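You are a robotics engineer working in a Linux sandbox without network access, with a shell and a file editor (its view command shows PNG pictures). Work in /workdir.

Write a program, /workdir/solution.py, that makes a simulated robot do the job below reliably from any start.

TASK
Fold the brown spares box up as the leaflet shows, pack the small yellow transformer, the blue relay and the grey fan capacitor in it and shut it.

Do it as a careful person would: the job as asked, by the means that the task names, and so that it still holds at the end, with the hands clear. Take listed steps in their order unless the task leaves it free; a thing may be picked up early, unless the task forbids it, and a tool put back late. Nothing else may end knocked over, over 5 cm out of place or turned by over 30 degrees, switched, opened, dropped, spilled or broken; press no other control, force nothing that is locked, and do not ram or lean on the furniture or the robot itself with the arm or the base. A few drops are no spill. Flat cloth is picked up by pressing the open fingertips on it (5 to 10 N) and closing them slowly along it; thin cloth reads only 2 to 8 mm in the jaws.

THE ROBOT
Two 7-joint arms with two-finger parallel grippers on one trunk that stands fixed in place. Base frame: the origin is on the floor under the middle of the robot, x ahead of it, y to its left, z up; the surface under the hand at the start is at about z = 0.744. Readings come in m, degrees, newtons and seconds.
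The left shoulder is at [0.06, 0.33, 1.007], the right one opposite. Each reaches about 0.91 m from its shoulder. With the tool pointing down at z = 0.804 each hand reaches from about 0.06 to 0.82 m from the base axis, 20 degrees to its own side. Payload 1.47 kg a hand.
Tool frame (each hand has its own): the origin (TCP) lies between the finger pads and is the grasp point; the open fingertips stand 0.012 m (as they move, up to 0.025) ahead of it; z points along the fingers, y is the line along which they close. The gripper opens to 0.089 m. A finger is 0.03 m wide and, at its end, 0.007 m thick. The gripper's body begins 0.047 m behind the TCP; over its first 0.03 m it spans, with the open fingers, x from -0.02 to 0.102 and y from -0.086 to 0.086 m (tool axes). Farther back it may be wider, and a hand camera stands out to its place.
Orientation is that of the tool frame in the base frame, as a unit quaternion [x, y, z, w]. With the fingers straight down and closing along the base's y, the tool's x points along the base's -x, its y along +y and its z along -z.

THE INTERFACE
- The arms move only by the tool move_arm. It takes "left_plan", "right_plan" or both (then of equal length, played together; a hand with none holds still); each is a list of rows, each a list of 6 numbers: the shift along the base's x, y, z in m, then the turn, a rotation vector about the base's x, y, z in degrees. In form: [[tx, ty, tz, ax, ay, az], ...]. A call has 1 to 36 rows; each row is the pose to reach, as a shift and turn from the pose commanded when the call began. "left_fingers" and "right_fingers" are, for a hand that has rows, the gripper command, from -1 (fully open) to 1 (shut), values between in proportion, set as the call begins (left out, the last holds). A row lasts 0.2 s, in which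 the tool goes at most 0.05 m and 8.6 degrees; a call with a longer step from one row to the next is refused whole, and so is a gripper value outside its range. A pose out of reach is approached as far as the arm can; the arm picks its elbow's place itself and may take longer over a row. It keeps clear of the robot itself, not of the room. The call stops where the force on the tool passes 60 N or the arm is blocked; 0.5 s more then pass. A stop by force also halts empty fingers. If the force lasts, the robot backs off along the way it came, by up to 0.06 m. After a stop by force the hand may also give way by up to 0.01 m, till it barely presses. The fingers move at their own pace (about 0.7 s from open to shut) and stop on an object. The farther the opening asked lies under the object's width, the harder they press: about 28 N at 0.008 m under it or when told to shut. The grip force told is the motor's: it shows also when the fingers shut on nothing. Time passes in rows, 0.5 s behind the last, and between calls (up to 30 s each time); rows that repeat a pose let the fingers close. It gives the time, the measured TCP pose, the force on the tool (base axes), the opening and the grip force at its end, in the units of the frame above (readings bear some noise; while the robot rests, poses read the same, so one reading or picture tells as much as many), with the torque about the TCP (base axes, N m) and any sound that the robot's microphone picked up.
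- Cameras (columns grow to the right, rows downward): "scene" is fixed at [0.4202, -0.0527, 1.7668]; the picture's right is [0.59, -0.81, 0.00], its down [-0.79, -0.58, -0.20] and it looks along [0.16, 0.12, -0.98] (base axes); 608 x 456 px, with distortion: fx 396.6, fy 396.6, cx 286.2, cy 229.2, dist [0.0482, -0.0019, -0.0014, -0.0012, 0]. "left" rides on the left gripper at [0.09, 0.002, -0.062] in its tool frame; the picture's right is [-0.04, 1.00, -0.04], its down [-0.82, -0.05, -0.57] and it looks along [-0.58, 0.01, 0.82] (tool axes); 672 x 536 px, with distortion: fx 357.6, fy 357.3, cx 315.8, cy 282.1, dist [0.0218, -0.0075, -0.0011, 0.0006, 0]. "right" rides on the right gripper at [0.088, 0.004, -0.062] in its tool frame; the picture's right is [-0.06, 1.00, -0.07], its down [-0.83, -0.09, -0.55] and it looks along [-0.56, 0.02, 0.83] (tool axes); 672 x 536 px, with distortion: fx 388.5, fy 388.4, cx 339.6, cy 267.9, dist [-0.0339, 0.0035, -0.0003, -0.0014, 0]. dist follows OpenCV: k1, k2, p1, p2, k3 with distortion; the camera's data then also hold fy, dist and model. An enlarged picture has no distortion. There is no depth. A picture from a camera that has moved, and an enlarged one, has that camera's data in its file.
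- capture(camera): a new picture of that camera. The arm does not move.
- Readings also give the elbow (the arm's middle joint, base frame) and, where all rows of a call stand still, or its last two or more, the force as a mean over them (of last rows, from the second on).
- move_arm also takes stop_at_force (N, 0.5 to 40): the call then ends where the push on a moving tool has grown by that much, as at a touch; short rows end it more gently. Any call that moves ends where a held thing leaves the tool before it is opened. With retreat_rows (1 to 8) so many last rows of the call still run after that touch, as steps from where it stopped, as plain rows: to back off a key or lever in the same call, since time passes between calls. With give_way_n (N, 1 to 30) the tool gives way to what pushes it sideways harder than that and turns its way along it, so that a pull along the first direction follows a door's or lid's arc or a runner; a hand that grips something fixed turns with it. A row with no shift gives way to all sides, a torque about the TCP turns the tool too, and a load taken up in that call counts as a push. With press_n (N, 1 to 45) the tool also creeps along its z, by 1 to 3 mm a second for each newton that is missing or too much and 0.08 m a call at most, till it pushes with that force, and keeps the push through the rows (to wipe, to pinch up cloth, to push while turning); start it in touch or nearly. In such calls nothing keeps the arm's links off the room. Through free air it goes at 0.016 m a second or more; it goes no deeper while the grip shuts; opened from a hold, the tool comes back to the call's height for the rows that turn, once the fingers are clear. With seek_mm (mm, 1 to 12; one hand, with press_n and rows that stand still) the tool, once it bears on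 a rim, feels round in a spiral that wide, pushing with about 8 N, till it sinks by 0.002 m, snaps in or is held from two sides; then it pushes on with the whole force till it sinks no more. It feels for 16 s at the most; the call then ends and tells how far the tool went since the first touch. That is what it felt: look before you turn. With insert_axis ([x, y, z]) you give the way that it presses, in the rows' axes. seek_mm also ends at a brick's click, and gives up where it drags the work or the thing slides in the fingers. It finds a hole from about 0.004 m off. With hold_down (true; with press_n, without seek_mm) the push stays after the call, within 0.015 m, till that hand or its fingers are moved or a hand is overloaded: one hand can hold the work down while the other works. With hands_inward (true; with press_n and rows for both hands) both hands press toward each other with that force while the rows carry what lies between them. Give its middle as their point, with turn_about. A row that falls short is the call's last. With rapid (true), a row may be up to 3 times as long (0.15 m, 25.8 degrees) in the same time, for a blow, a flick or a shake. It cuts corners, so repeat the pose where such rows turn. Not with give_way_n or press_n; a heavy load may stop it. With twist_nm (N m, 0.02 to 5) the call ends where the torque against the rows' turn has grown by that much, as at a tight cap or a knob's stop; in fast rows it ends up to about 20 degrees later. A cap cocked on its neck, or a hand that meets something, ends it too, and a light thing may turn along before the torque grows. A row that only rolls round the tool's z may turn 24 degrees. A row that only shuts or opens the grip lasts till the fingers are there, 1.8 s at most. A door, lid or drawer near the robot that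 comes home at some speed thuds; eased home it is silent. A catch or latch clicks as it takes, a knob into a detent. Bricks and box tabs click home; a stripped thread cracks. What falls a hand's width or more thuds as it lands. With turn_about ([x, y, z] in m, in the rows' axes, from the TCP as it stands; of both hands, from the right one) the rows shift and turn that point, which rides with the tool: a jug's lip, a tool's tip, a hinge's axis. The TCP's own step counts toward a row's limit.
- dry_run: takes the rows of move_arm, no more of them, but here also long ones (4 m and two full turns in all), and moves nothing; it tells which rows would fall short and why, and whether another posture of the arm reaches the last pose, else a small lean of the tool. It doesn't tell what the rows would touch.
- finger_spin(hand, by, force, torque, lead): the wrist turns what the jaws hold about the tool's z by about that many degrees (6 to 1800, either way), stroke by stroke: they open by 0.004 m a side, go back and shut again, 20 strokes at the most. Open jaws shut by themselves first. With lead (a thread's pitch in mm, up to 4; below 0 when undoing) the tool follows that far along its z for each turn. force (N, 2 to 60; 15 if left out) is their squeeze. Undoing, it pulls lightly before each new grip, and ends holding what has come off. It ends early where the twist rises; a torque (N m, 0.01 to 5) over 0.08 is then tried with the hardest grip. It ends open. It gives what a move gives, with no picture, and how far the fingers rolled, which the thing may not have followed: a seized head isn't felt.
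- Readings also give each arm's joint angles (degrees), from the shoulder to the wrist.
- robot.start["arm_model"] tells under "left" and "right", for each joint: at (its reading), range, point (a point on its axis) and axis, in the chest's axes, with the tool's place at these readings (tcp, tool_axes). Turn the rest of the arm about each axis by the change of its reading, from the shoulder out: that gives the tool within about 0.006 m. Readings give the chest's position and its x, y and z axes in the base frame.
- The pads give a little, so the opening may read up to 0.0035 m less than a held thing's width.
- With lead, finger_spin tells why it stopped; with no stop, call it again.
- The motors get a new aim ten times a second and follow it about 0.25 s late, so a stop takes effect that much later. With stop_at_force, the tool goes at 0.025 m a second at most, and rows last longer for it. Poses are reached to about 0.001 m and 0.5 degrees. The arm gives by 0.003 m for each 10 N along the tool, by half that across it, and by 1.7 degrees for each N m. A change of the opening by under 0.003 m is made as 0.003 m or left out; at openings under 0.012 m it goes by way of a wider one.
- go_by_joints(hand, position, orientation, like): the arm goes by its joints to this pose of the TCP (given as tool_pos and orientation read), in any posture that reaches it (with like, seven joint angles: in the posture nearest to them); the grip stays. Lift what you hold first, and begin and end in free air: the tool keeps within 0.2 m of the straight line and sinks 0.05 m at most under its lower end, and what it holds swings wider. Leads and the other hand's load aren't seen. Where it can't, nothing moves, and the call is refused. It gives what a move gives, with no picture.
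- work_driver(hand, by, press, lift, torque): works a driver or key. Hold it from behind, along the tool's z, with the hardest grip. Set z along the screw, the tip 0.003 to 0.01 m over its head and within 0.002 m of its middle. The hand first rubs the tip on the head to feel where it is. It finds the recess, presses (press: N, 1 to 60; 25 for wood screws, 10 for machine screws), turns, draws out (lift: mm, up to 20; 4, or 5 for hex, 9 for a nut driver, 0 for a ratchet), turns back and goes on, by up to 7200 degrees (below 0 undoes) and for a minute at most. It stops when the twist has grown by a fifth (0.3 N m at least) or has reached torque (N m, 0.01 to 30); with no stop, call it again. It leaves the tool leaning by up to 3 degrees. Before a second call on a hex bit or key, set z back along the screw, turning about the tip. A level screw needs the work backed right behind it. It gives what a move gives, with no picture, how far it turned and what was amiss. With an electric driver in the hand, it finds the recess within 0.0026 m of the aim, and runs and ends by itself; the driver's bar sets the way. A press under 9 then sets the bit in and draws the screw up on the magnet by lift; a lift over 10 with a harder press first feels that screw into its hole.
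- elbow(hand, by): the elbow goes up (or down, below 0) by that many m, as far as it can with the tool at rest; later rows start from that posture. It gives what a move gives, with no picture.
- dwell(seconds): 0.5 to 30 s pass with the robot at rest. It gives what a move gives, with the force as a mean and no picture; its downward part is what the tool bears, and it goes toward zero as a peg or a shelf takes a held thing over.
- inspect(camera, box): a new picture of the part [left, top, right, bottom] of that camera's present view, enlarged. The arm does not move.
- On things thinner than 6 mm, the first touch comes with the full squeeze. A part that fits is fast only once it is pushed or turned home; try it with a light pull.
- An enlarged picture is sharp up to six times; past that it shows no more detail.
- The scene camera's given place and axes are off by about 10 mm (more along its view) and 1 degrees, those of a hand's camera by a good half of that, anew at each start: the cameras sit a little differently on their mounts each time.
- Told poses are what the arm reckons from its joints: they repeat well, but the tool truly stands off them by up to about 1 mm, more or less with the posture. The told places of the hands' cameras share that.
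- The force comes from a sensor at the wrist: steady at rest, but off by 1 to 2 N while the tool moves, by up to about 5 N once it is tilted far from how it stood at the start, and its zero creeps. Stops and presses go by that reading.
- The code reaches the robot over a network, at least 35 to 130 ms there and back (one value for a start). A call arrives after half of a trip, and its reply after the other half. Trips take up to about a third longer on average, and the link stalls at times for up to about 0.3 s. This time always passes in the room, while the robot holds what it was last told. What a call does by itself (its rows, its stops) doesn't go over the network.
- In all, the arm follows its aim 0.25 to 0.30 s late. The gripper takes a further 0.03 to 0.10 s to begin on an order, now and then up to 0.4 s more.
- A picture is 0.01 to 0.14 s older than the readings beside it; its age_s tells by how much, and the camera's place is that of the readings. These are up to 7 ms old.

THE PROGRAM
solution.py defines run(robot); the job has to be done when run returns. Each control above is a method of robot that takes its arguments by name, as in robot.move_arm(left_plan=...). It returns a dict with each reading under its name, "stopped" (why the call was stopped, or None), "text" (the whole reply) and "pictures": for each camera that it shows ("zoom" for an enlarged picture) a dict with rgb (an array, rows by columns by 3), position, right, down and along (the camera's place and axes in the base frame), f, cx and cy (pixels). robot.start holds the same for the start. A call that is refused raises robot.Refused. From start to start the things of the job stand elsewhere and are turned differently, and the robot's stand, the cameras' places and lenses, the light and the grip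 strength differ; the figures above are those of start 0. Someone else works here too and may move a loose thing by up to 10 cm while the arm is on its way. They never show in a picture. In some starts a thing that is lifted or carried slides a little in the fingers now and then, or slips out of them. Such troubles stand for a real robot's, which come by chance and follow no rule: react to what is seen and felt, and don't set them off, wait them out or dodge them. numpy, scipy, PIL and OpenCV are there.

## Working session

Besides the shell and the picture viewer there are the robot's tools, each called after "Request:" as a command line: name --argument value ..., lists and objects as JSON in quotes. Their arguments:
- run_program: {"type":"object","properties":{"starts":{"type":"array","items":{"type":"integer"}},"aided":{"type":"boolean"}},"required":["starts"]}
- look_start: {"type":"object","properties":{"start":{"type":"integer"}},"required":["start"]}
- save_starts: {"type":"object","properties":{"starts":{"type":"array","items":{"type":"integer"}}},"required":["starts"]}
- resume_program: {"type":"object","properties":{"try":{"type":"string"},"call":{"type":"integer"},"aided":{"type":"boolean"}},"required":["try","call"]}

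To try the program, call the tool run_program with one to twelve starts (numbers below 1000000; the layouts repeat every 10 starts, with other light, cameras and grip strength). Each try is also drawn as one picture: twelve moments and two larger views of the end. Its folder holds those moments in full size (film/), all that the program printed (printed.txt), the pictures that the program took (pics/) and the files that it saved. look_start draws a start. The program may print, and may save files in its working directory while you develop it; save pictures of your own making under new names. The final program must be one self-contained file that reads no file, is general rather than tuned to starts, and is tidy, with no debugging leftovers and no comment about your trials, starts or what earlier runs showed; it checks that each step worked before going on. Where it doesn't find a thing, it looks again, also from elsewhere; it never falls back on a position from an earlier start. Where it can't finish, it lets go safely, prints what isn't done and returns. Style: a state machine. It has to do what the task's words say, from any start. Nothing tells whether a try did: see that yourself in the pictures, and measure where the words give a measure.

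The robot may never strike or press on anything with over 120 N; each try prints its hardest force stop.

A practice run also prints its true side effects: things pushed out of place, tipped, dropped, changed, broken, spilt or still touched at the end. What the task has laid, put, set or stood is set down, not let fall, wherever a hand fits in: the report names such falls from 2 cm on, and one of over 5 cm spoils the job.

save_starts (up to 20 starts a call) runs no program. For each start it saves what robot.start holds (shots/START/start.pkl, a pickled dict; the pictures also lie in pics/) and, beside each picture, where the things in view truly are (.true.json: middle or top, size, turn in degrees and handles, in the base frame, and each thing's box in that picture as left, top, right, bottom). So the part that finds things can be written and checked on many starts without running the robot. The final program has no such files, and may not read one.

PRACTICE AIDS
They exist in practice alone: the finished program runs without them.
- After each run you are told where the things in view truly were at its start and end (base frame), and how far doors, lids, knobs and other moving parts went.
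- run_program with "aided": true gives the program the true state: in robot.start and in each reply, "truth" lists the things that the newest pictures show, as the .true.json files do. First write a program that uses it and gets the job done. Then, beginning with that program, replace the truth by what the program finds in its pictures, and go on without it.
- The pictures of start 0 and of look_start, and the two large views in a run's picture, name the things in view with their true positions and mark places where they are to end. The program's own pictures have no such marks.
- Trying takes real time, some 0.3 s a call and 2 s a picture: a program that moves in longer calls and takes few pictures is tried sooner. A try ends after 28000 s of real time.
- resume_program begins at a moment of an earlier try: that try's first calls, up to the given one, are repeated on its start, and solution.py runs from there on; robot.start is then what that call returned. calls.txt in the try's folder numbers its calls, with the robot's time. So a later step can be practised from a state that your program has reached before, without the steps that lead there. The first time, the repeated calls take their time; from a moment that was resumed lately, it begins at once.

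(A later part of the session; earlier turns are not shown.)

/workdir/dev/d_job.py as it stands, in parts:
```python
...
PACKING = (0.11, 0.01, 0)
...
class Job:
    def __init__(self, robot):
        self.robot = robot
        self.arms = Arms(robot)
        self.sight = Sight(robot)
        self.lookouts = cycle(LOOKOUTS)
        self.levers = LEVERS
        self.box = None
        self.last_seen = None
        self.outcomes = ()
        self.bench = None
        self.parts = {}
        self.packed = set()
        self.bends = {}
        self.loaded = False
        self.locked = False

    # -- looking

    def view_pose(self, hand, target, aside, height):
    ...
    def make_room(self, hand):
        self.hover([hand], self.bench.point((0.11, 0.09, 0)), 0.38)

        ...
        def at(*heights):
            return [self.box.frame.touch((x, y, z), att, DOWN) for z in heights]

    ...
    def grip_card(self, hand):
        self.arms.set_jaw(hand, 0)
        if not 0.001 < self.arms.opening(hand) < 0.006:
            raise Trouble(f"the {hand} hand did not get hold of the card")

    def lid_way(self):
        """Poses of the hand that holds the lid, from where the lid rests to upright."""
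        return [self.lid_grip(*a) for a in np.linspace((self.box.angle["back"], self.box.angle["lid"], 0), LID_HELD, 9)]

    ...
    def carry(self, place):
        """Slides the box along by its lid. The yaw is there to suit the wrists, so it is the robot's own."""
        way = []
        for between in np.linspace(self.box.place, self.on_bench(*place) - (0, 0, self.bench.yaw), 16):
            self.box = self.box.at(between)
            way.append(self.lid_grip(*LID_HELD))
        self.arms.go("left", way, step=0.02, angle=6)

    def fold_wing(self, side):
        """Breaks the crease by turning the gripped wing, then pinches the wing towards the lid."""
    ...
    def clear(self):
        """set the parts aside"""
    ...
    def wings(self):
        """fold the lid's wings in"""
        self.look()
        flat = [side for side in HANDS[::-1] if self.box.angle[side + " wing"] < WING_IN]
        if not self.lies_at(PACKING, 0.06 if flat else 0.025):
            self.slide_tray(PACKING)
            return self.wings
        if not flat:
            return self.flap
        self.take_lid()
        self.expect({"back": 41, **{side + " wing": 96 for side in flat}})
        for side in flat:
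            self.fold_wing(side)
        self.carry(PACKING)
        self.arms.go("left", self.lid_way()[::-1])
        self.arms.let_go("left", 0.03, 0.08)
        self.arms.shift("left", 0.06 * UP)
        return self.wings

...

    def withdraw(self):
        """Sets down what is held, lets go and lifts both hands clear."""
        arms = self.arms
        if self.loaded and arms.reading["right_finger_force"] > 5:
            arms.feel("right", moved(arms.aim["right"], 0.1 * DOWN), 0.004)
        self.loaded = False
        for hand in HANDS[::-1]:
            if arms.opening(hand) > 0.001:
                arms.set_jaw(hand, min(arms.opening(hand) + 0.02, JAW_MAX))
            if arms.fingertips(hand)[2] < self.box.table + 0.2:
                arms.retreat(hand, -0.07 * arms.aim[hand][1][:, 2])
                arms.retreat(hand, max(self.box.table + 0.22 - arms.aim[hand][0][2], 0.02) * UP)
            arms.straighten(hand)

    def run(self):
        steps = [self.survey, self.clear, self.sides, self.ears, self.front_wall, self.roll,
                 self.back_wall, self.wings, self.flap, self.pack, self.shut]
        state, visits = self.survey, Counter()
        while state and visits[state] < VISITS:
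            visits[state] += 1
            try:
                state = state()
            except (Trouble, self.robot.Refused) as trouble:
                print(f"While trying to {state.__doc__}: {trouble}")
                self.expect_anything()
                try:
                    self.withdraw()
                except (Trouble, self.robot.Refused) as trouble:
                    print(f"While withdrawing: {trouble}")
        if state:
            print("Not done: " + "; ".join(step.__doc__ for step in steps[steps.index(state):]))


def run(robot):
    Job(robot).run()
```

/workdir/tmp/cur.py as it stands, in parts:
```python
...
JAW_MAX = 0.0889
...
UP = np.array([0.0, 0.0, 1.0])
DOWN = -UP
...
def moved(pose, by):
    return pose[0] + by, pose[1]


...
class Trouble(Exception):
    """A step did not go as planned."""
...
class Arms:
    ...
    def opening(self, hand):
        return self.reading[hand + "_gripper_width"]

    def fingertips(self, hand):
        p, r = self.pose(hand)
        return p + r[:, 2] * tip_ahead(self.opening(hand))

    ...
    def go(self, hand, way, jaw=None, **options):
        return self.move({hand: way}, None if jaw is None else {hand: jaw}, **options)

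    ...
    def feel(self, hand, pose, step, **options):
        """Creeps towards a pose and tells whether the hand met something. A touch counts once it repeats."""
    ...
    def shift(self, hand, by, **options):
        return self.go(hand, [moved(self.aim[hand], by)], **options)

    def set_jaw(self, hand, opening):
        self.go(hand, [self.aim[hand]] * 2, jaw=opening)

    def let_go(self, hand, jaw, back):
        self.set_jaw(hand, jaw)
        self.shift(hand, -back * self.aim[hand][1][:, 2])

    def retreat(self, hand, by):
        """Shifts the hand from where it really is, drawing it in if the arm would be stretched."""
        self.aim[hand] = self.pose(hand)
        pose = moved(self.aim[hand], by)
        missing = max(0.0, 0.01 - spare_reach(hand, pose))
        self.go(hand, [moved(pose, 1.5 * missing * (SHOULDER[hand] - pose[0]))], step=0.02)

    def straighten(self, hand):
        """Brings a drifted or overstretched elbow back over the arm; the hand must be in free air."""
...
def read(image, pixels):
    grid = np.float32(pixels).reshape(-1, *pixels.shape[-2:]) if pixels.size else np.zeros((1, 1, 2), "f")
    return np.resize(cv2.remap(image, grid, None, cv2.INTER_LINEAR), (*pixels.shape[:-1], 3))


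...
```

```bash
cd /workdir && cat dev/a_motion.py && cat tmp/inj.py && cat dev/mkr.sh dev/mk.sh dev/r.sh tmp/jj.py; ls runs | tail
```

```text
"""Folds the spares box, packs the three parts in it and shuts it.

The box is tracked by fitting a jointed model of the blank to edges in the hand cameras' pictures.
Each state of the job looks first, acts only on what is still undone, and names the next state.
"""
import re
from collections import Counter
from itertools import cycle, product
from typing import NamedTuple

import cv2
import numpy as np
from scipy.optimize import least_squares
from scipy.spatial.transform import Rotation

HANDS = ("left", "right")
SIDE = {"left": -1, "right": 1}
OTHER = {"left": "right", "right": "left"}
SHOULDER = {"left": np.array([0.06, 0.33, 1.007]), "right": np.array([0.06, -0.33, 1.007])}
ELBOW_UP = [0, 5, 0, 120, 0, 65, 0]
JAW_MAX = 0.0889
FINGERTIP = np.array([0.015, 0.0065])  # half the size of the shut fingers' end
UPRIGHT = np.diag([1.0, -1.0, -1.0])
UP = np.array([0.0, 0.0, 1.0])
DOWN = -UP


# ---------------------------------------------------------------- geometry

def turn(axis, degrees):
    c, s = np.cos(np.radians(degrees)), np.sin(np.radians(degrees))
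    return np.array({"x": ((1, 0, 0), (0, c, -s), (0, s, c)),
                     "y": ((c, 0, s), (0, 1, 0), (-s, 0, c)),
                     "z": ((c, -s, 0), (s, c, 0), (0, 0, 1))}[axis])


def attitude(camera, to_x=0.0, to_y=0.0):
    """Fingers down, camera at the azimuth `camera`, wrist leaning towards +x and +y."""
    return turn("y", to_x) @ turn("x", -to_y) @ turn("z", camera) @ UPRIGHT


def sweep(first, last, step):
    return np.linspace(first, last, int(np.ceil(abs(last - first) / step)) + 1)


def wrapped(degrees, period=360):
    return (degrees + period / 2) % period - period / 2


def moved(pose, by):
    return pose[0] + by, pose[1]


def tip_ahead(opening):
    """How far the fingertips stand ahead of the TCP."""
    return np.sqrt(0.055 ** 2 - (0.0355 - (JAW_MAX - opening) / 2) ** 2) - 0.030


def fingers(opening):
    """Points all over the two fingers, which thicken towards their roots, in the tool's axes."""
    return np.array([(x, side * (opening / 2 + share * (0.007 + 0.45 * up)), tip_ahead(opening) - up)
                     for x, side, share, up in product((-0.015, 0, 0.015), (-1, 1), (0, 0.5, 1), (0, 0.012, 0.04))])


def spare_reach(hand, pose):
    """How much the arm could still stretch at this pose."""
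    p, r = pose
    to_shoulder = SHOULDER[hand] - (p - 0.247 * r[:, 2])
    along = to_shoulder @ r[:, 2]
    return 0.649 - np.hypot(along, np.linalg.norm(to_shoulder - along * r[:, 2]) - 0.076)


class Frame:
    """A place and axes in the base frame. Its methods take points and attitudes in its own axes."""

    def __init__(self, origin, axes):
        self.origin, self.axes = np.array(origin, float), axes

    @property
    def yaw(self):
        return np.degrees(np.arctan2(self.axes[1, 0], self.axes[0, 0]))

    def point(self, p):
        return self.origin + np.array(p) @ self.axes.T

    def local(self, p):
        return (np.array(p) - self.origin) @ self.axes

    def child(self, offset, rotation):
        return Frame(self.point(offset), self.axes @ rotation)

    def tool(self, point, att, jaw=0.0, finger=0):
        """Tool pose with the middle of the fingertips, or the edge of pad `finger` (+-1), at a point."""
        r = self.axes @ att
        return self.point(point) - r @ [0, finger * jaw / 2, tip_ahead(jaw)], r

    def touch(self, point, att, push):
        """Tool pose in which the leading edge of the shut fingers, pushing along `push`, is at a point."""
        lead = np.clip(5 * (np.array(push) @ att)[:2], -1, 1) * FINGERTIP
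        return self.tool(np.array(point) - att[:, :2] @ lead, att)

    def bear(self, point, att, push):
        """Like touch, but the middle of the fingertips stays over the point while they roll."""
        rise = np.abs(np.array(push) @ att)[:2] @ FINGERTIP
        return self.tool(np.array(point) - rise * np.array(push), att)


class Trouble(Exception):
    """A step did not go as planned."""


# ---------------------------------------------------------------- arms

class Arms:
    """Moves the hands through absolute poses (position, rotation matrix)."""

    def __init__(self, robot):
        self.robot = robot
        self.reading = robot.start
        self.aim = {hand: self.pose(hand) for hand in HANDS}

    def pose(self, hand):
        return (np.array(self.reading[hand + "_tool_pos"]),
                Rotation.from_quat(self.reading[hand + "_orientation"]).as_matrix())

    def opening(self, hand):
        return self.reading[hand + "_gripper_width"]

    def fingertips(self, hand):
        p, r = self.pose(hand)
        return p + r[:, 2] * tip_ahead(self.opening(hand))

    def give(self, hand):
        """How far the load on a hand has pushed it off its aim."""
        return self.pose(hand)[0] - self.aim[hand][0]

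    def _rows(self, ways, step, angle):
        rows = {hand: [self.aim[hand]] for hand in ways}
        for i in range(max(map(len, ways.values()))):
            legs = {}
            for hand, way in ways.items():
                (p0, r0), (p1, r1) = rows[hand][-1], way[min(i, len(way) - 1)]
                legs[hand] = p0, r0, p1 - p0, Rotation.from_matrix(r1 @ r0.T).as_rotvec()
            count = int(np.ceil(max(max(np.linalg.norm(d) / step, np.degrees(np.linalg.norm(v)) / angle, 1)
                                    for _, _, d, v in legs.values()) - 1e-6))
            for hand, (p0, r0, d, v) in legs.items():
                rows[hand] += [(p0 + d * k / count, Rotation.from_rotvec(v * k / count).as_matrix() @ r0)
                               for k in range(1, count + 1)]
        return {hand: poses[1:] for hand, poses in rows.items()}

    def move(self, ways, jaws=None, step=0.04, angle=8.0, carrying=False, **options):
        """Leads each hand through its poses. Tells whether an asked-for touch ended the move."""
        rows = self._rows(ways, step, angle)
        for hand, opening in (jaws or {}).items():
            options[hand + "_fingers"] = float(np.clip(1 - 2 * opening / JAW_MAX, -1, 1))
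        while all(rows.values()):
            plans = {}
            for hand, poses in rows.items():
                p0, r0 = self.aim[hand]
                plans[hand + "_plan"] = [
                    np.r_[p - p0, Rotation.from_matrix(r @ r0.T).as_rotvec(degrees=True)].tolist()
                    for p, r in poses[:36]]
            self.reading = self.robot.move_arm(**plans, **options)
            why = self.reading["stopped"]
            for hand, poses in rows.items():
                self.aim[hand] = self.pose(hand) if why else poses[:36][-1]
            if "out of reach" in self.reading["text"] and max(np.linalg.norm(self.give(hand)) for hand in rows) > 0.01:
                self.aim.update({hand: self.pose(hand) for hand in rows})
                raise Trouble("a pose is out of reach")
            if not why:
                rows = {hand: poses[36:] for hand, poses in rows.items()}
            elif "left the tool" in why and not carrying:
                # Empty fingers that come off the card are reported as a lost load.
                done = int(re.search(r"row (\d+)", why).group(1)) - 1
                rows = self._rows({hand: poses[min(done, len(poses) - 1):] for hand, poses in rows.items()},
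                                  step, angle)
            elif "as was asked" in why:
                return True
            else:
                raise Trouble(why)
        return False

    def go(self, hand, way, jaw=None, **options):
        return self.move({hand: way}, None if jaw is None else {hand: jaw}, **options)

    def approach(self, hand, way, **options):
        """A move on which the hand should meet nothing."""
        if self.go(hand, way, stop_at_force=6, **options):
            raise Trouble(f"the {hand} hand met something on its way")

    def feel(self, hand, pose, step, **options):
        """Creeps towards a pose and tells whether the hand met something. A touch counts once it repeats."""
        for _ in range(5):
            before = self.pose(hand)[0]
            if not self.go(hand, [pose], step=step, stop_at_force=3.5, **options):
                return False
            if np.linalg.norm(self.pose(hand)[0] - before) < 0.0007:
                break
        return True

    def shift(self, hand, by, **options):
        return self.go(hand, [moved(self.aim[hand], by)], **options)

    def set_jaw(self, hand, opening):
        self.go(hand, [self.aim[hand]] * 2, jaw=opening)

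    def let_go(self, hand, jaw, back):
        self.set_jaw(hand, jaw)
        self.shift(hand, -back * self.aim[hand][1][:, 2])

    def retreat(self, hand, by):
        """Shifts the hand from where it really is, drawing it in if the arm would be stretched."""
        self.aim[hand] = self.pose(hand)
        pose = moved(self.aim[hand], by)
        missing = max(0.0, 0.01 - spare_reach(hand, pose))
        self.go(hand, [moved(pose, 1.5 * missing * (SHOULDER[hand] - pose[0]))], step=0.02)

    def straighten(self, hand):
        """Brings a drifted or overstretched elbow back over the arm; the hand must be in free air."""
        _, _, swivel, elbow, *_ = self.reading[hand + "_joint angles"]
        if abs(swivel) > 20 or elbow < 25:
            p, r = self.aim[hand]
            try:
                self.reading = self.robot.go_by_joints(
                    hand=hand, position=p.tolist(), orientation=Rotation.from_matrix(r).as_quat().tolist(),
                    like=ELBOW_UP)
            except self.robot.Refused:
                return
            if self.reading["stopped"]:
                self.aim[hand] = self.pose(hand)

import sys as _sys
MAXTROUBLE=30
_seen=set()
def _once(key):
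    if key in _seen: return False
    _seen.add(key); return True
def _wrap(cls,name):
    f=getattr(cls,name)
    def g(self,*a,**k):
        fr=_sys._getframe(1); out=f(self,*a,**k); who=fr.f_code.co_name
        if who not in ('touch_down','pick') and not (name=='approach' and who in ('take_lid','fold_wing','fold_flap','slide_tray')) and _once((who,fr.f_lineno,fr.f_locals.get('side') if who=='fold_wing' else 0)):
            raise Trouble('INJ %s in %s'%(name,who))
        return out
    setattr(cls,name,g)
_wrap(Arms,'approach'); _wrap(Job,'grip_card')
_go=Arms.go
def _go2(self,*a,**k):
    fr=_sys._getframe(1); out=_go(self,*a,**k)
    if fr.f_code.co_name=='roll_front' and fr.f_locals.get('curl',0)>130 and _once('roll'): raise Trouble('INJ roll')
    return out
Arms.go=_go2
_shut=Job.shut_lid
def _shut2(self):
    if _once('shut'): self.box=self.box.at(self.box.place+(0,-0.014,0))
    _shut(self)
Job.shut_lid=_shut2
#!/bin/bash
cd /workdir; dev/mk.sh dev/a_motion.py dev/b_model.py dev/c_sight.py dev/d_job.py dev/dbg.py dev/t_true.py dev/r_real.py dev/r_dev.py "$@"
#!/bin/bash
cd /workdir; cat "$@" > solution.py; python3 -m py_compile solution.py
#!/bin/bash
# anomalies of a run, compactly
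cd /workdir/dev; python3 s.py $1 | grep -v '^[a-z_]*@' | grep -v 'heard:click' | grep -Ev 'SEE (capacitor|relay|transformer) NONE' | sed 's/; the commanded pose.*//; s/While trying to //' | awk '/JOINTS/{if(j++<1)print;next}{j=0;print}' | cut -c1-150
for d in ../runs/$1*; do echo $(basename $d) $(grep '^== ' $d/log.txt | cut -d' ' -f2 | uniq -c | awk '{printf "%s%s ",$2,$1}'); done
import pickle,sys,numpy as np
run,a,b=sys.argv[1],int(sys.argv[2]),int(sys.argv[3]); H=sys.argv[4:] or ['left','right']
f=open(f'runs/{run}/calls.pkl','rb'); n=0
while True:
    try: name,kw,r=pickle.load(f)
    except EOFError: break
    n+=1
    if a<=n<=b and 'left_tool_pos' in r:
        print(n,name[:4],' | '.join('%s %s %s'%(h[0],np.round(r[h+'_tool_pos'],3),np.round(r[h+'_joint angles']).astype(int)) for h in H))
070_start6532
070_start7387
070_start8143
070_start9198
071_start7387
072_start7387
073_start7387
074_start7387
075_start1954
075_start7387
```

```bash
cd /workdir && sed -n 135,500p dev/d_job.py
```

```text
    def touch_down(self, hand, pose):
        """Lowers the shut fingers from above. Tells whether they met something near the pose."""
        self.arms.go(hand, [moved(pose, -0.09 * pose[1][:, 2]), moved(pose, -0.04 * pose[1][:, 2])], jaw=0.0)
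        self.arms.approach(hand, [moved(pose, 0.006 * UP)])
        return self.arms.feel(hand, moved(pose, 0.005 * DOWN), 0.001)

    def edge_pusher(self, hand, spot, heading):
        """Sets the shut fingers down beside the blank, narrow side first: the broad side would climb it.

        Gives their pose against the edge as the box goes along. Far out they lean; off the table they sink,
        and turn back a little to spare the wrist. A hard push lifts leaning fingers, so it is aimed lower.
        """
        push, camera = turn("z", heading)[:, 0], 180 if heading > 0 else 0
        height = 0.0

        def pose(gap=0.0, hard=False):
            tips = self.box.frame.point((*spot, 0) - FINGERTIP[0] * push)
            behind, far = self.bench.local(tips)[0], np.hypot(*(tips - SHOULDER[hand])[:2])
            lean = np.interp(behind, [0, 0.1], [0, 13]) + np.interp(far, [0.71, 0.81], [0, 20])
            att = turn("z", heading + np.interp(behind, [-0.13, -0.04], [20, 0])) @ attitude(camera, lean)
            z = height - np.interp(behind, [-0.035, -0.02], [0.005, 0]) - 0.00015 * lean * hard
            return self.box.frame.touch((*spot, z) - gap * push, att, push)

        if self.touch_down(hand, pose(0.008)):
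            height = self.arms.pose(hand)[0][2] - pose(0.008)[0][2]
        if height > 0.002:
            raise Trouble("the fingers did not come down beside the card")
        height += 0.0004
        self.arms.go(hand, [pose(0.008)])
        return pose

    def shove(self, by):
        """Pushes the blank at one edge, through its middle, as nearly along `by` as that edge allows."""
        x, y, _ = by @ self.box.frame.axes
        wanted = np.degrees(np.arctan2(y, x))
        heading = min(SHOVES, key=lambda h: abs(wrapped(wanted - h)))
        hand, distance = SHOVES[heading]
        slant = np.radians(np.clip(wrapped(wanted - heading), -12, 12))
        way = turn("z", heading + np.degrees(slant))[:, 0]
        self.make_room(OTHER[hand])
        pose = self.edge_pusher(hand, MIDDLE - way[:2] * distance / np.cos(slant), heading)
        poses, start = [], self.box.place
        for gone in sweep(0, way @ (x, y, 0), 0.01):
            self.box = self.box.at(start + gone * self.box.frame.axes @ way)
            poses.append(pose())
        self.arms.go(hand, poses)
        self.arms.go(hand, [pose(0.006)])
        self.arms.retreat(hand, 0.1 * UP)

    def pivot(self, pin, angle):
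        """Pins the blank down with one hand while the other pushes its front end round."""
        arms, box, pusher = self.arms, self.box, "right" if angle < 0 else "left"
        holder, s = OTHER[pusher], SIDE[pusher]
        centre = box.frame.point((*pin, CARD))
        try:
            pose = self.edge_pusher(pusher, self.levers[0] * (s, 1), 90 + 90 * s)
        except Trouble:
            self.levers = self.levers[::-1]
            raise
        if not self.touch_down(holder, box.frame.tool((*pin, CARD), attitude(90))):
            raise Trouble("the fingers did not meet the card")
        p, r = moved(arms.aim[holder], 0.002 * DOWN)
        ways = {holder: [(p, r)], pusher: [pose(0.004)]}
        for a in sweep(0, angle, 2.5):
            self.box = box.at((*(centre + turn("z", a) @ (box.frame.origin - centre))[:2], box.place[2] + a))
            ways[holder].append((centre + turn("z", a) @ (p - centre), turn("z", a) @ r))
            ways[pusher].append(pose(-0.002, hard=True))
        arms.move(ways)
        arms.go(pusher, [pose(0.006), moved(pose(0.006), 0.1 * UP)])
        self.release(holder)

    def slide_tray(self, place):
        """Slides the box along by its upright left side."""
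        def pose(box):
            return box.bent({"left side": 90}).panel("left side").tool((0, 0.026, 0), att, CARD)

        start, change = self.box.place, self.on_bench(*place) - self.box.place
        att = EDGE_ON @ turn("z", 180 * (start[2] > 25))
        self.make_room("right")
        self.arms.go("left", [moved(pose(self.box), z * UP) for z in (0.1, 0.045)], jaw=0.04)
        self.arms.approach("left", [pose(self.box)])
        self.grip_card("left")
        way = [self.box.at(start + change * (t * t, t, t)) for t in np.linspace(0, 1, 16)]
        self.arms.go("left", [pose(box) for box in way], step=0.015, angle=4)
        self.box = way[-1]
        self.arms.let_go("left", 0.03, 0.08)

    # -- folding the tray

    def overbend(self, crease, first, wanted, most):
        """How far to bend a crease: further each time, by what it has sprung back too much."""
        more = (wanted - self.box.angle[crease]) / SET
        self.bends[crease] = min(most, self.bends[crease] + min(more, 15)) if crease in self.bends else first
        return self.bends[crease]

    def fold_side(self, hand):
        """Lifts the overhanging side from below and bends it over the base."""
        s, name = SIDE[hand], hand + " side"
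        self.hold(OTHER[hand], -s * 0.01, 0.04, attitude(90, -s * 8))
        self.expect({name: 91, hand + " front ear": -38, hand + " back ear": -38})
        bend = self.overbend(name, 172, 93, 184)
        box, att = self.box, attitude(90 + 90 * s, s * 55)

        def pose(angle):
            spot, push = box.bent({name: angle}).outside(name, s * 0.045, np.interp(angle, [-10, 30], [0.043, 0.038]))
            return box.frame.touch(spot, att, push)

        def beside(x, z):
            return box.frame.touch((s * x, -0.045, z), att, UP)

        self.arms.go(hand, [beside(0.17, 0.1), beside(0.17, -0.006), beside(0.15, -0.008), beside(0.135, -0.008)])
        self.arms.go(hand, [pose(a) for a in sweep(-10, bend, 6)])
        self.robot.dwell(seconds=HOLD)
        self.arms.go(hand, [pose(a) for a in sweep(bend, 50, 12)] + [beside(0.17, 0.1)])
        self.release(OTHER[hand])

    def fold_ears(self, hand, names):
        """Sweeps the ears in. That pushes their side outward, so it is set upright again."""
        s, side = SIDE[hand], hand + " side"
        self.hold(OTHER[hand], -s * 0.03, 0.035, attitude(90, -s * 14), 12)
        self.expect({name: 92 if "back" in name else 89 for name in names})
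        box, att = self.box.bent({side: 90}), attitude(90 - 90 * s, s * 8)

        def pose(name, angle):
            height = np.copysign(0.022, PANELS[name].outline[0, 0])
            spot, push = box.bent({name: angle}).outside(name, height, 0.038)
            return box.frame.bear(spot, att, push)

        def beside(x, z):
            return box.frame.touch((s * x, 0, z), att, (-s, 0, 0))

        for name in names:
            first = min(box.angle[name] - 22, 30)
            bend = self.overbend(name, 162 if "back" in name else 158, 94, 176)
            self.arms.go(hand, [moved(pose(name, first), 0.07 * UP), moved(pose(name, first), 0.035 * UP)])
            self.arms.approach(hand, [pose(name, first)])
            self.arms.go(hand, [pose(name, a) for a in sweep(first, bend, 10)])
            self.robot.dwell(seconds=HOLD)
            self.arms.go(hand, [pose(name, a) for a in sweep(bend, 55, 15)] + [moved(pose(name, 55), 0.07 * UP)])
        self.arms.go(hand, [beside(0.125, 0.09), beside(0.125, 0.035), beside(0.1, 0.035)])
        self.arms.go(hand, [beside(0.08, 0.035)], step=0.003, stop_at_force=3)
        self.arms.go(hand, [beside(0.11, 0.035), beside(0.11, 0.1)])
        self.release(OTHER[hand])

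    def raise_front(self):
        """Lifts the overhanging front wall by its end."""
        self.hold("left", 0.0, 0.035, attitude(90, -8))
        self.expect({"front": 47})
        box, att = self.box, attitude(180, 60)

        def pose(angle, x=0.075):
            spot, _ = box.bent({"front": angle}).outside("front", -x, 0.036)
            return box.frame.touch(spot + 0.007 * DOWN, att, (0, 0.5, 1))

        above = box.frame.tool((0.14, -0.125, 0.1), att)
        self.arms.go("right", [above, pose(-15, 0.13), pose(-15)])
        self.arms.go("right", [pose(a) for a in sweep(-15, 96, 7)])
        self.robot.dwell(seconds=HOLD)
        self.arms.go("right", [pose(a) for a in sweep(92, 25, 12)] + [pose(25, 0.13), above])
        self.release("left")

    def on_inner_wall(self, front, curl, reach):
        return self.box.bent({"front": front, "inner": curl}).outside("inner", 0, reach)

    def start_curl(self):
        """Stands the front wall against the ears and bends the inner wall level over them."""
        def pose(front, curl, back=0.0, up=0.0):
            point, push = self.on_inner_wall(front, curl, 0.03)
            return self.box.frame.touch(point + [0, -back, up], attitude(0, 0, -55 + curl / 3), push)

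        self.hold("left", 0, 0.048, attitude(90, 0, 18))
        self.expect({"front": 52, "inner": 41})
        self.arms.go("right", [pose(25, 0, 0.035, 0.09), pose(25, 0, 0.035), pose(25, 0)])
        way = [pose(a, np.interp(a, [50, 90], [0, 50])) for a in sweep(25, 90, 6)]
        way += [pose(90, curl) for curl in sweep(55, 92, 6)]
        self.arms.go("right", way)
        self.robot.dwell(seconds=HOLD)
        self.arms.go("right", way[:4:-2] + [pose(45, 30, 0.025), pose(45, 30, 0.04, 0.06)])
        self.release("left")

    def roll_front(self):
        """Curls the inner wall down over the ears and squeezes it against the front wall."""
        def jaw(curl):
            return 0.0095 + 0.066 * np.cos(np.radians(max(curl, 90) / 2))

        def wrap(front, curl, back=0.0):
            point, push = self.on_inner_wall(front, curl, 0.033)
            att = attitude(0, 0, -min(45, 180 - front - curl / 2))
            return self.box.frame.tool(point - back * push, att, jaw(curl), finger=-1)

        def squeeze(gap, lean):
            return self.box.frame.tool((0, -HALF_Y - CARD / 2, 0.012), attitude(0, 0, lean), gap, finger=1)

        arms, first = self.arms, (self.box.angle["front"] - 7, self.box.angle["inner"] - 12)
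        upright = 90, max(65, first[1])
        self.hold("left", 0, 0.048, attitude(90, 0, 18))
        self.expect({"front": 90, "inner": 179}, {"front": 52, "inner": 105})
        arms.go("right", [moved(wrap(*first, 0.035), 0.06 * UP), wrap(*first, 0.035)], jaw=jaw(first[1]))
        arms.go("right", [wrap(*a) for a in np.linspace(first, upright, 10)], step=0.01)
        for curl in sweep(upright[1], 135, 15):
            arms.go("right", [wrap(90, curl + 15)] * 3, jaw=jaw(curl), step=0.004, angle=4)
        # The tabs scrape over the base. Rocking the shut jaws outward draws the inner wall up off it.
        gap = 0.024
        for _ in range(6):
            arms.go("right", [squeeze(gap, 0)] * 3, jaw=gap + 0.006, angle=4)
            arms.set_jaw("right", 0)
            arms.go("right", [squeeze(0.016, -12)] * 3 + [squeeze(0.0095, 0)] * 3, angle=2)
            gap = arms.opening("right")
            if gap < 0.011:
                break
        self.release("left")
        self.robot.dwell(seconds=HOLD)
        squeezed = 0.006 < arms.opening("right") < 0.011
        arms.let_go("right", 0.06, 0.07)
        if not squeezed:
            raise Trouble("the inner wall did not come down against the front wall")

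    def lock_tabs(self):
        """Presses the rolled wall down over each tab, so that it clicks into its slot."""
        pressed = []
        for x in (-0.047, 0.047):
            top = self.box.frame.tool((x, -0.070, WALL_HEIGHT), UPRIGHT)
            self.arms.go("right", [moved(top, 0.04 * UP), moved(top, 0.01 * UP)], step=0.025)
            pressed.append(self.arms.go("right", [moved(top, 0.016 * DOWN)], step=0.002, stop_at_force=14))
            self.arms.go("right", [moved(top, 0.04 * UP)])
        self.locked = all(pressed)

    def raise_back(self):
        """Lifts the back wall and the lid by the overhanging wing."""
        self.hold("right", 0.0, -0.005, attitude(0, 0, -8))
        self.expect({"back": 41})
        box, att = self.box, turn("z", 20) @ attitude(0, -8, 55)

        def pose(angle, out=0.0):
            spot, push = box.bent({"back": angle}).outside("lid", -0.106, 0.108)
            return box.frame.touch(spot + out * np.array([-0.35, 1, 0]), att, push)

        self.arms.go("left", [moved(pose(-4, 0.035), 0.1 * UP), moved(pose(-4, 0.035), 0.03 * UP)])
        self.arms.approach("left", [pose(-4, 0.035), pose(-4)])
        self.arms.go("left", [pose(a) for a in sweep(-4, 97, 4)])
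        self.robot.dwell(seconds=HOLD)
        self.arms.go("left", [pose(a) for a in sweep(97, 30, 6)] + [pose(30, 0.1), moved(pose(30, 0.1), 0.14 * UP)])
        self.release("right")

    # -- folding the lid's panels

    def lid_grip(self, back, lid, out):
        panel = self.box.bent({"back": back, "lid": lid}).panel("lid")
        return panel.tool((0, LID_LENGTH - 0.02 + out, 0), EDGE_ON, CARD)

    def grip_card(self, hand):
        self.arms.set_jaw(hand, 0)
        if not 0.001 < self.arms.opening(hand) < 0.006:
            raise Trouble(f"the {hand} hand did not get hold of the card")

    def lid_way(self):
        """Poses of the hand that holds the lid, from where the lid rests to upright."""
        return [self.lid_grip(*a) for a in np.linspace((self.box.angle["back"], self.box.angle["lid"], 0), LID_HELD, 9)]

    def take_lid(self):
        self.make_room("right")
        outside = self.lid_grip(self.box.angle["back"], self.box.angle["lid"], 0.08)
        self.arms.go("left", [moved(outside, 0.06 * UP), outside], jaw=0.05)
        self.arms.approach("left", self.lid_way()[:1])
        self.grip_card("left")
        self.arms.go("left", self.lid_way())

    def carry(self, place):
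        """Slides the box along by its lid. The yaw is there to suit the wrists, so it is the robot's own."""
        way = []
        for between in np.linspace(self.box.place, self.on_bench(*place) - (0, 0, self.bench.yaw), 16):
            self.box = self.box.at(between)
            way.append(self.lid_grip(*LID_HELD))
        self.arms.go("left", way, step=0.02, angle=6)

    def fold_wing(self, side):
        """Breaks the crease by turning the gripped wing, then pinches the wing towards the lid."""
        arms, s, name, swing = self.arms, SIDE[side], side + " wing", WING_SWING[side]
        gap = CARD + 0.0395 * np.sin(np.radians(self.overbend(name, 166, 97, 176)))
        self.carry(WING_PLACE[side])
        back, lid, lift = LID_HELD
        wing = self.box.bent({"back": back, "lid": lid, name: 0}).panel(name)
        crease = wing.child((-s * (0.082 + lift), 0, 0), np.eye(3))
        att = EDGE_ON @ turn("z", 90 + 90 * s)
        held = arms.aim["left"]
        grip, away = (crease.tool((0, y, 0), att, CARD) for y in (0.01, 0.065))

        def about(pose, angle):
            return crease.origin + turn("z", angle) @ (pose[0] - crease.origin), turn("z", angle) @ pose[1]

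        def twist(pose, first, last):
            shares = sweep(first, last, 0.07)
            arms.move({"left": [about(held, s * swing * t) for t in shares],
                       "right": [about(pose, s * (swing - 95) * t) for t in shares]})

        def pad(angle, reach=0.03):
            return crease.tool(turn("x", angle) @ (0, reach, -CARD / 2), att, 0.04, finger=-s)

        arms.go("right", [away], jaw=0.04)
        arms.approach("right", [grip])
        self.grip_card("right")
        twist(grip, 0, 1)
        self.robot.dwell(seconds=HOLD)
        twist(grip, 1, 0.55)
        arms.let_go("right", 0.04, 0.055)
        twist(away, 0.55, 0)
        arms.go("right", [pad(25, 0.05)] + [pad(a) for a in sweep(35, 135, 8)] + [pad(140, 0.033)])
        arms.set_jaw("right", 0.022)
        arms.go("right", [crease.tool((0, -0.04, (gap - CARD) / 2), att, gap)])
        arms.set_jaw("right", gap)
        self.robot.dwell(seconds=HOLD)
        arms.let_go("right", JAW_MAX, 0.09)
        self.make_room("right")

    def fold_flap(self):
        """Creases the flap no further than needed: its spring is what keeps the lid shut."""
        def pose(angle, reach=0.01):
            return self.box.bent({"flap": angle}).panel("flap").tool((-0.02, reach, 0), EDGE_ON, CARD)

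        now = self.box.angle["flap"]
        self.make_room("right")
        self.arms.go("left", [moved(pose(now, 0.06), 0.06 * UP), pose(now, 0.06)], jaw=0.05)
        self.arms.approach("left", [pose(now)])
        self.grip_card("left")
        self.expect({"flap": 55})
        self.arms.go("left", [pose(a) for a in sweep(now, 98, 6)])
        self.robot.dwell(seconds=HOLD)
        self.arms.go("left", [pose(a) for a in sweep(98, 55, 6)])
        self.arms.let_go("left", 0.05, 0.08)

    # -- handling the parts

    def find(self, name):
        """Looks for a part where it was last seen, then over the rest of the table, and notes the others."""
        places = [self.bench.point((x, y, 0)) for y in (-0.1, 0.05, -0.36, 0.14) for x in (0.15, 0.29)]
        for place in ([self.parts[name].frame.origin] if name in self.parts else []) + places:
            for _ in range(3):
                views = []
                for aside in (0.1, -0.03):
                    self.arms.go("right", [self.view_pose("right", place, aside, 0.21)], jaw=JAW_MAX)
                    views.append(self.sight.shoot("right"))
                seen = {other: part for other in BERTH if (part := self.sight.find_part(other, views, self.bench))}
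                self.parts.update(seen)
                if name not in seen:
                    break
                if np.linalg.norm(seen[name].frame.origin - place) < 0.05:
                    return seen[name]
                place = seen[name].frame.origin
        self.parts.pop(name, None)
        raise Trouble(f"the {name} is not to be seen")

    def crowding(self, part, points):
        """How many of the points lie in a wall of the tray or in a part other than this one."""
        local = self.box.frame.local(points)
        outside = (np.abs(local[:, :2]) - (HALF_X, HALF_Y)).max(axis=1)
        hit = (-0.011 < outside) & (outside < 0.005) & (local[:, 2] < WALL_HEIGHT) & self.locked
        for other in self.parts.values():
            if other is not part:
                hit |= (np.abs(other.frame.local(points)) < other.size * (0.5, 0.5, 1) + (PINS, 0.003, 0)).all(axis=1)
        return hit.sum()

    def choose_grip(self, part):
        """The most upright and central grip that is in reach and has room for the fingers."""
        grips = []
        for quarter, lean, aside, play in product(range(4), (0, 10, -10, -20, -30, -38, -45), (0, -0.008, 0.008),
                                                  (0.022, 0.012)):
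```

```bash
cd /workdir && for r in 075_start1954 075_start7387; do echo "#### $r"; n=$(grep -n "INJ grip_card in fold_wing" runs/$r/log.txt | head -1 | cut -d: -f1); sed -n "$((n-8)),$((n+25))p" runs/$r/log.txt | cut -c1-220; done
```

```text
#### 075_start1954
376 moveL t793
377 moveL t797
378 moveL t798 box(541,84,748)y0t0 Gl2.8/25N
379 moveL t800 RBE90 BW80 LID8 box(540,83,750)y0t2 Gl2.8/25N
380 moveL t804 box(551,73,750)y-90t2 Gl2.8/25N
381 moveR t808 box(552,73,750)y-90t2 Gl2.8/24N Fr(-0.4,3.9,-2.3)
382 moveR t810 Gl2.8/25N Fr(-0.4,3.8,-2.2)
383 moveR t812 box(551,73,750)y-90t2 Gl3.2/25N Fr(0.5,4.0,-2.2) Gr3.2/25N
PRINT While trying to fold the lid's wings in: INJ grip_card in fold_wing
384 moveR t813 box(552,73,750)y-90t2 Gl2.8/25N Fr(-0.1,4.0,-2.1)
385 moveR t814 Gl2.8/25N Fr(-0.4,4.1,-2.1)
386 moveR t816 Gl2.8/25N Fr(-0.3,4.0,-2.4)
387 moveL t817 box(265,75,186)y-90t47 Fr(-0.5,4.0,-2.2)
388 moveL t818 box(435,115,8)y-26t0 Fr(-0.4,4.0,-2.3) heard:thud
389 moveL t819 Fr(-0.5,4.1,-2.3)
== wings at call 389
390 moveLR t822
391 capt t-1
392 capt t-1
SEE track NONE !!
SEE track NONE !!
393 moveLR t851
394 capt t-1
395 capt t-1
SEE track NONE !!
SEE track NONE !!
396 moveLR t878
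397 capt t-1
398 capt t-1
SEE track NONE !!
SEE track NONE !!
399 moveLR t906
400 capt t-1
401 capt t-1
#### 075_start7387
396 moveL t812
397 moveL t816
398 moveL t818 box(502,84,751)y4t0 Gl2.7/25N
399 moveL t820 BW81 LID8 box(503,84,753)y4t2 Gl2.7/25N
400 moveL t827 BW83 LID6 box(521,75,753)y-90t2 Gl3.1/25N
401 moveR t830 box(520,75,753)y-90t2 Gl2.7/25N Fr(-0.6,0.2,1.9)
402 moveR t833 Gl3.1/25N Fr(-1.3,0.6,1.5)
403 moveR t834 LID5 RW1 box(519,75,753)y-90t2 Gl2.7/25N Fr(-0.6,0.6,1.7) Gr2.7/25N
PRINT While trying to fold the lid's wings in: INJ grip_card in fold_wing
404 moveR t836 BW82 LID6 RW0 box(519,76,753)y-90t2 Gl2.7/25N Fr(-0.9,0.4,1.6)
405 moveR t837 Gl2.7/25N Fr(-0.9,0.4,1.8)
406 moveR t839 Gl2.7/24N Fr(-1.1,0.9,1.9)
407 go_b t842 LW1 Gl2.7/25N Fr(-1.1,0.4,1.9)
408 moveL t843 BW79 Fr(-1.0,0.6,1.9)
409 moveL t845 BW60 LID3 box(515,76,778)y-90t21 Fr(-0.9,0.6,1.9)
410 moveL t846 BW61 box(516,75,778)y-90t21 Fr(-0.9,0.7,2.1)
411 go_b t847 BW62 box(519,75,777)y-90t20 Fr(-1.0,1.0,1.9)
== wings at call 411
412 moveLR t850 LBE90 BW66 LID6 FL7 box(600,89,779)y-2t19 Fl(-2.9,1.8,5.0) Gl3.1/25N
413 go_b t851 BW67 FL6 box(605,89,779)y-1t20 Fl(-0.5,1.0,2.7) Gl2.7/25N
414 go_b t855 Fl(-0.6,1.2,3.1) Gl2.7/25N
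415 capt t-1
416 capt t-1
SEE track NONE !!
SEE track NONE !!
417 moveLR t884 BW47 LID1 FL1 box(552,208,816)y-1t36 Gl2.7/25N
418 capt t-1
419 capt t-1
SEE track NONE !!
SEE track NONE !!
420 moveLR t912 BW48 box(551,329,815)y-1t35 Gl2.7/25N
421 capt t-1
422 capt t-1
SEE track NONE !!
```

```bash
cd /workdir && cp dev/d_job.py tmp/d_job_075.py && python3 - <<'E'
p='dev/d_job.py'; s=open(p).read()
def rep(a,b):
    global s
    assert s.count(a)==1,(s.count(a),a)
    s=s.replace(a,b)
rep('''        self.loaded = False
        self.locked = False

''','''        self.loaded = False
        self.holds_lid = False
        self.locked = False

''')
rep('''        self.grip_card("left")
        self.arms.go("left", self.lid_way())

''','''        self.grip_card("left")
        self.holds_lid = True
        self.arms.go("left", self.lid_way())

    def put_lid(self):
        """Lowers the lid to where it rests. Let go upright, it would spring back and throw the box."""
        self.holds_lid = False
        self.carry(PACKING)
        self.arms.go("left", self.lid_way()[::-1])
        self.arms.let_go("left", 0.03, 0.08)
        self.arms.shift("left", 0.06 * UP)

''')
rep('''            self.fold_wing(side)
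        self.carry(PACKING)
        self.arms.go("left", self.lid_way()[::-1])
        self.arms.let_go("left", 0.03, 0.08)
        self.arms.shift("left", 0.06 * UP)
''','''            self.fold_wing(side)
        self.put_lid()
''')
a=s.index('    def withdraw(self):'); b=s.index('    def run(self):')
s=s[:a]+'''    def lift_clear(self, hand):
        arms = self.arms
        if arms.opening(hand) > 0.001:
            arms.set_jaw(hand, min(arms.opening(hand) + 0.02, JAW_MAX))
        if arms.fingertips(hand)[2] < self.box.table + 0.2:
            arms.retreat(hand, -0.07 * arms.aim[hand][1][:, 2])
            arms.retreat(hand, max(self.box.table + 0.22 - arms.aim[hand][0][2], 0.02) * UP)
        arms.straighten(hand)

    def withdraw(self):
        """Sets down what is held, lets go and lifts both hands clear."""
        arms = self.arms
        if self.loaded and arms.reading["right_finger_force"] > 5:
            arms.feel("right", moved(arms.aim["right"], 0.1 * DOWN), 0.004)
        self.loaded = False
        self.lift_clear("right")
        if self.holds_lid:
            self.make_room("right")
            self.put_lid()
        self.lift_clear("left")

'''+s[b:]
open(p,'w').write(s)
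E
cat dev/r_dev.py; cat tmp/opt.py; sed -i 's/^MAXTROUBLE=30/MAXTROUBLE=16/' tmp/inj.py; dev/mkr.sh tmp/inj.py
```

```text
MAXTROUBLE=3; UNTIL=None
class Enough(Exception): pass
def devjob(robot):
    spy=Spy(robot); job=Job(spy); n=[0]; V=Counter()
    def pr(*a):
        log('PRINT',*a); n[0]+=1
        if n[0]>=MAXTROUBLE: raise Enough
    globals()['print']=pr
    import functools,types
    for name in 'survey clear sides ears front_wall roll back_wall wings flap pack shut'.split():
        def mk(f,name=name):
            @functools.wraps(f)
            def g(self):
                log('== %s at call %d'%(name,spy.n))
                with open('states.pkl','ab') as fh: pickle.dump((name,spy.n,dump_job(self)),fh)
                V[name]+=1
                if name=='shut' and V[name]>3 or name==UNTIL: raise Enough
                return f(self)
            return g
        if not hasattr(getattr(Job,name),'__wrapped__'): setattr(Job,name,mk(getattr(Job,name)))
    return job
def dump_job(j):
    return j.box and dict(outcomes=j.outcomes,box=(j.box.place.tolist(),float(j.box.table),{k:float(v) for k,v in j.box.angle.items()}),bench=None if j.bench is None else (j.bench.origin.tolist(),float(j.bench.yaw)),
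        parts={k:(p.frame.origin.tolist(),float(p.frame.yaw),p.size.tolist()) for k,p in j.parts.items()},packed=sorted(j.packed),bends={k:float(v) for k,v in j.bends.items()},locked=bool(j.locked),
        mounts={k:np.array(v).tolist() for k,v in getattr(j.sight,'mounts',{}).items()})
def run(robot):
    try: devjob(robot).run(); log('== END')
    except Enough: log('== GAVE UP')

MAXTROUBLE=8
```

```bash
cd /workdir && cat > tmp/inj.py <<'E'

import sys as _sys
MAXTROUBLE=9
_seen=set()
def _once(key):
    if key in _seen: return False
    _seen.add(key); return True
def _wrap(cls,name):
    f=getattr(cls,name)
    def g(self,*a,**k):
        fr=_sys._getframe(1); out=f(self,*a,**k); who=fr.f_code.co_name
        if who in ('fold_wing','fold_flap') and _once((who,fr.f_lineno,fr.f_locals.get('side') if who=='fold_wing' else 0)):
            raise Trouble('INJ %s in %s'%(name,who))
        return out
    setattr(cls,name,g)
_wrap(Job,'grip_card')
_shut=Job.shut_lid
def _shut2(self):
    if _once('shut'): self.box=self.box.at(self.box.place+(0,-0.014,0))
    _shut(self)
Job.shut_lid=_shut2
E
dev/mkr.sh tmp/inj.py
```

```text
(no output)
```

Request:
run_program --starts '[7387,1954]' --aided true

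```text
start 7387: the program ran to its end; ended at 1148 s after 545 calls; force stops 0; side effects: none; picture: runs/076_start7387/film.png
truly, at the start (base frame, m): brown spares box middle [0.643, 0.256, 0.75], turned -4.0 degrees; small yellow transformer middle [0.53, 0.068, 0.761], turned 124.0 degrees; brown spares box inside top [0.643, 0.258, 0.752], turned -4.0 degrees; blue relay middle [0.659, 0.057, 0.759], turned -10.0 degrees; grey fan capacitor middle [0.687, -0.109, 0.758], turned 80.0 degrees; brown spares box left side middle [0.532, 0.264, 0.75], turned to 0.0 degrees (shut 90.0, open 0.0); brown spares box left front ear middle [0.525, 0.162, 0.75], turned to -0.0 degrees (shut 90.0, open 0.0); brown spares box left back ear middle [0.54, 0.364, 0.75], turned to 0.0 degrees (shut 90.0, open 0.0); brown spares box front wall middle [0.635, 0.156, 0.75], turned to -0.0 degrees (shut 90.0, open 0.0); brown spares box wall top middle [0.633, 0.129, 0.75], turned to -0.0 degrees (shut 90.0, open 0.0); brown spares box left lid wing middle [0.557, 0.462, 0.75], turned to 0.0 degrees (shut 90.0, open 0.0); brown spares box inner wall middle [0.632, 0.102, 0.75], turned to 0.0 degrees (shut 90.0, open 0.0); brown spares box back wall middle [0.65, 0.357, 0.75], turned to -0.0 degrees (shut 90.0, open 0.0)
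truly, at the end (base frame, m): brown spares box middle [0.544, 0.009, 0.75], turned 0.0 degrees; brown spares box inside top [0.544, 0.01, 0.752], turned 0.0 degrees; brown spares box wall top middle [0.544, -0.065, 0.799], turned to 83.5 degrees (shut 90.0, open 0.0); brown spares box lid flap middle [0.544, -0.057, 0.777], turned to 86.7 degrees (shut 90.0, open 0.0); brown spares box front wall middle [0.544, -0.068, 0.774], turned to 89.4 degrees (shut 90.0, open 0.0); brown spares box inner wall middle [0.544, -0.061, 0.775], turned to 95.6 degrees (shut 90.0, open 0.0); brown spares box lid middle [0.544, 0.016, 0.798], turned to 93.0 degrees (shut 90.0, open 0.0); brown spares box left lid wing middle [0.465, 0.013, 0.78], turned to 100.5 degrees (shut 90.0, open 0.0); brown spares box left side middle [0.457, 0.009, 0.774], turned to 89.9 degrees (shut 90.0, open 0.0); brown spares box back wall middle [0.544, 0.086, 0.774], turned to 87.5 degrees (shut 90.0, open 0.0); brown spares box right lid wing middle [0.622, 0.013, 0.78], turned to 100.6 degrees (shut 90.0, open 0.0); brown spares box right side middle [0.63, 0.009, 0.774], turned to 91.2 degrees (shut 90.0, open 0.0); leaflet middle [0.93, 0.275, 0.881], turned -79.0 degrees
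truly, parts that move: brown spares box left side turns from 90 (shut) to 0 (open) degrees: 0 at the start, 0 to 159.7 on the way, 89.9 at the end; brown spares box left front ear turns from 90 (shut) to 0 (open) degrees: -0 at the start, -72.9 to 154 on the way, 89.6 at the end; brown spares box left back ear turns from 90 (shut) to 0 (open) degrees: 0 at the start, -74.8 to 157.1 on the way, 90 at the end; brown spares box front wall turns from 90 (shut) to 0 (open) degrees: -0 at the start, -5 to 90.7 on the way, 89.4 at the end; brown spares box wall top turns from 90 (shut) to 0 (open) degrees: -0 at the start, -0.3 to 98.8 on the way, 83.5 at the end; brown spares box left lid wing turns from 90 (shut) to 0 (open) degrees: 0 at the start, 0 to 172 on the way, 100.5 at the end; brown spares box inner wall turns from 90 (shut) to 0 (open) degrees: 0 at the start, -0.4 to 109.5 on the way, 95.6 at the end; brown spares box back wall turns from 90 (shut) to 0 (open) degrees: -0 at the start, -1.1 to 90.7 on the way, 87.5 at the end

start 1954: the program ran to its end; ended at 1048 s after 518 calls; force stops 0; side effects: none; picture: runs/076_start1954/film.png
truly, at the start (base frame, m): brown spares box middle [0.596, 0.092, 0.748], turned -48.0 degrees; small yellow transformer middle [0.779, -0.122, 0.757], turned -68.0 degrees; brown spares box inside top [0.597, 0.093, 0.749], turned -48.0 degrees; blue relay middle [0.617, -0.178, 0.757], turned 161.0 degrees; grey fan capacitor middle [0.707, -0.16, 0.756], turned -54.0 degrees; brown spares box left front ear middle [0.446, 0.106, 0.748], turned to -0.0 degrees (shut 90.0, open 0.0); brown spares box inner wall middle [0.48, -0.011, 0.748], turned to -0.0 degrees (shut 90.0, open 0.0);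 brown spares box wall top middle [0.5, 0.006, 0.748], turned to -0.0 degrees (shut 90.0, open 0.0); brown spares box right front ear middle [0.593, -0.059, 0.748], turned to -0.0 degrees (shut 90.0, open 0.0); brown spares box left side middle [0.522, 0.174, 0.748], turned to 0.0 degrees (shut 90.0, open 0.0); brown spares box front wall middle [0.521, 0.025, 0.748], turned to -0.0 degrees (shut 90.0, open 0.0); brown spares box left back ear middle [0.597, 0.241, 0.748], turned to 0.0 degrees (shut 90.0, open 0.0); brown spares box right side middle [0.669, 0.009, 0.748], turned to 0.0 degrees (shut 90.0, open 0.0)
truly, at the end (base frame, m): brown spares box middle [0.571, -0.006, 0.748], turned -1.0 degrees; brown spares box inside top [0.571, -0.005, 0.749], turned -1.0 degrees; brown spares box wall top middle [0.57, -0.08, 0.796], turned to 84.9 degrees (shut 90.0, open 0.0); brown spares box lid flap middle [0.57, -0.072, 0.776], turned to 86.9 degrees (shut 90.0, open 0.0); brown spares box front wall middle [0.57, -0.083, 0.772], turned to 89.4 degrees (shut 90.0, open 0.0); brown spares box inner wall middle [0.57, -0.076, 0.773], turned to 94.2 degrees (shut 90.0, open 0.0); brown spares box lid middle [0.571, 0.001, 0.795], turned to 92.7 degrees (shut 90.0, open 0.0); brown spares box left lid wing middle [0.492, -0.001, 0.777], turned to 100.8 degrees (shut 90.0, open 0.0); brown spares box left side middle [0.484, -0.005, 0.772], turned to 90.0 degrees (shut 90.0, open 0.0); brown spares box back wall middle [0.572, 0.071, 0.772], turned to 87.4 degrees (shut 90.0, open 0.0); brown spares box right lid wing middle [0.65, -0.003, 0.777], turned to 100.3 degrees (shut 90.0, open 0.0); brown spares box right side middle [0.657, -0.007, 0.772], turned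 to 91.3 degrees (shut 90.0, open 0.0)
truly, parts that move: brown spares box left front ear turns from 90 (shut) to 0 (open) degrees: -0 at the start, -72.6 to 153 on the way, 89.6 at the end; brown spares box inner wall turns from 90 (shut) to 0 (open) degrees: -0 at the start, -0 to 109.1 on the way, 94.2 at the end; brown spares box wall top turns from 90 (shut) to 0 (open) degrees: -0 at the start, -0 to 97.9 on the way, 84.9 at the end; brown spares box right front ear turns from 90 (shut) to 0 (open) degrees: -0 at the start, -71.4 to 153.1 on the way, 89.6 at the end; brown spares box left side turns from 90 (shut) to 0 (open) degrees: 0 at the start, 0 to 159.3 on the way, 90 at the end; brown spares box front wall turns from 90 (shut) to 0 (open) degrees: -0 at the start, -1.9 to 90.6 on the way, 89.4 at the end; brown spares box left back ear turns from 90 (shut) to 0 (open) degrees: 0 at the start, -73.3 to 156.1 on the way, 89.4 at the end; brown spares box right side turns from 90 (shut) to 0 (open) degrees: 0 at the start, 0 to 158.9 on the way, 91.3 at the end
```

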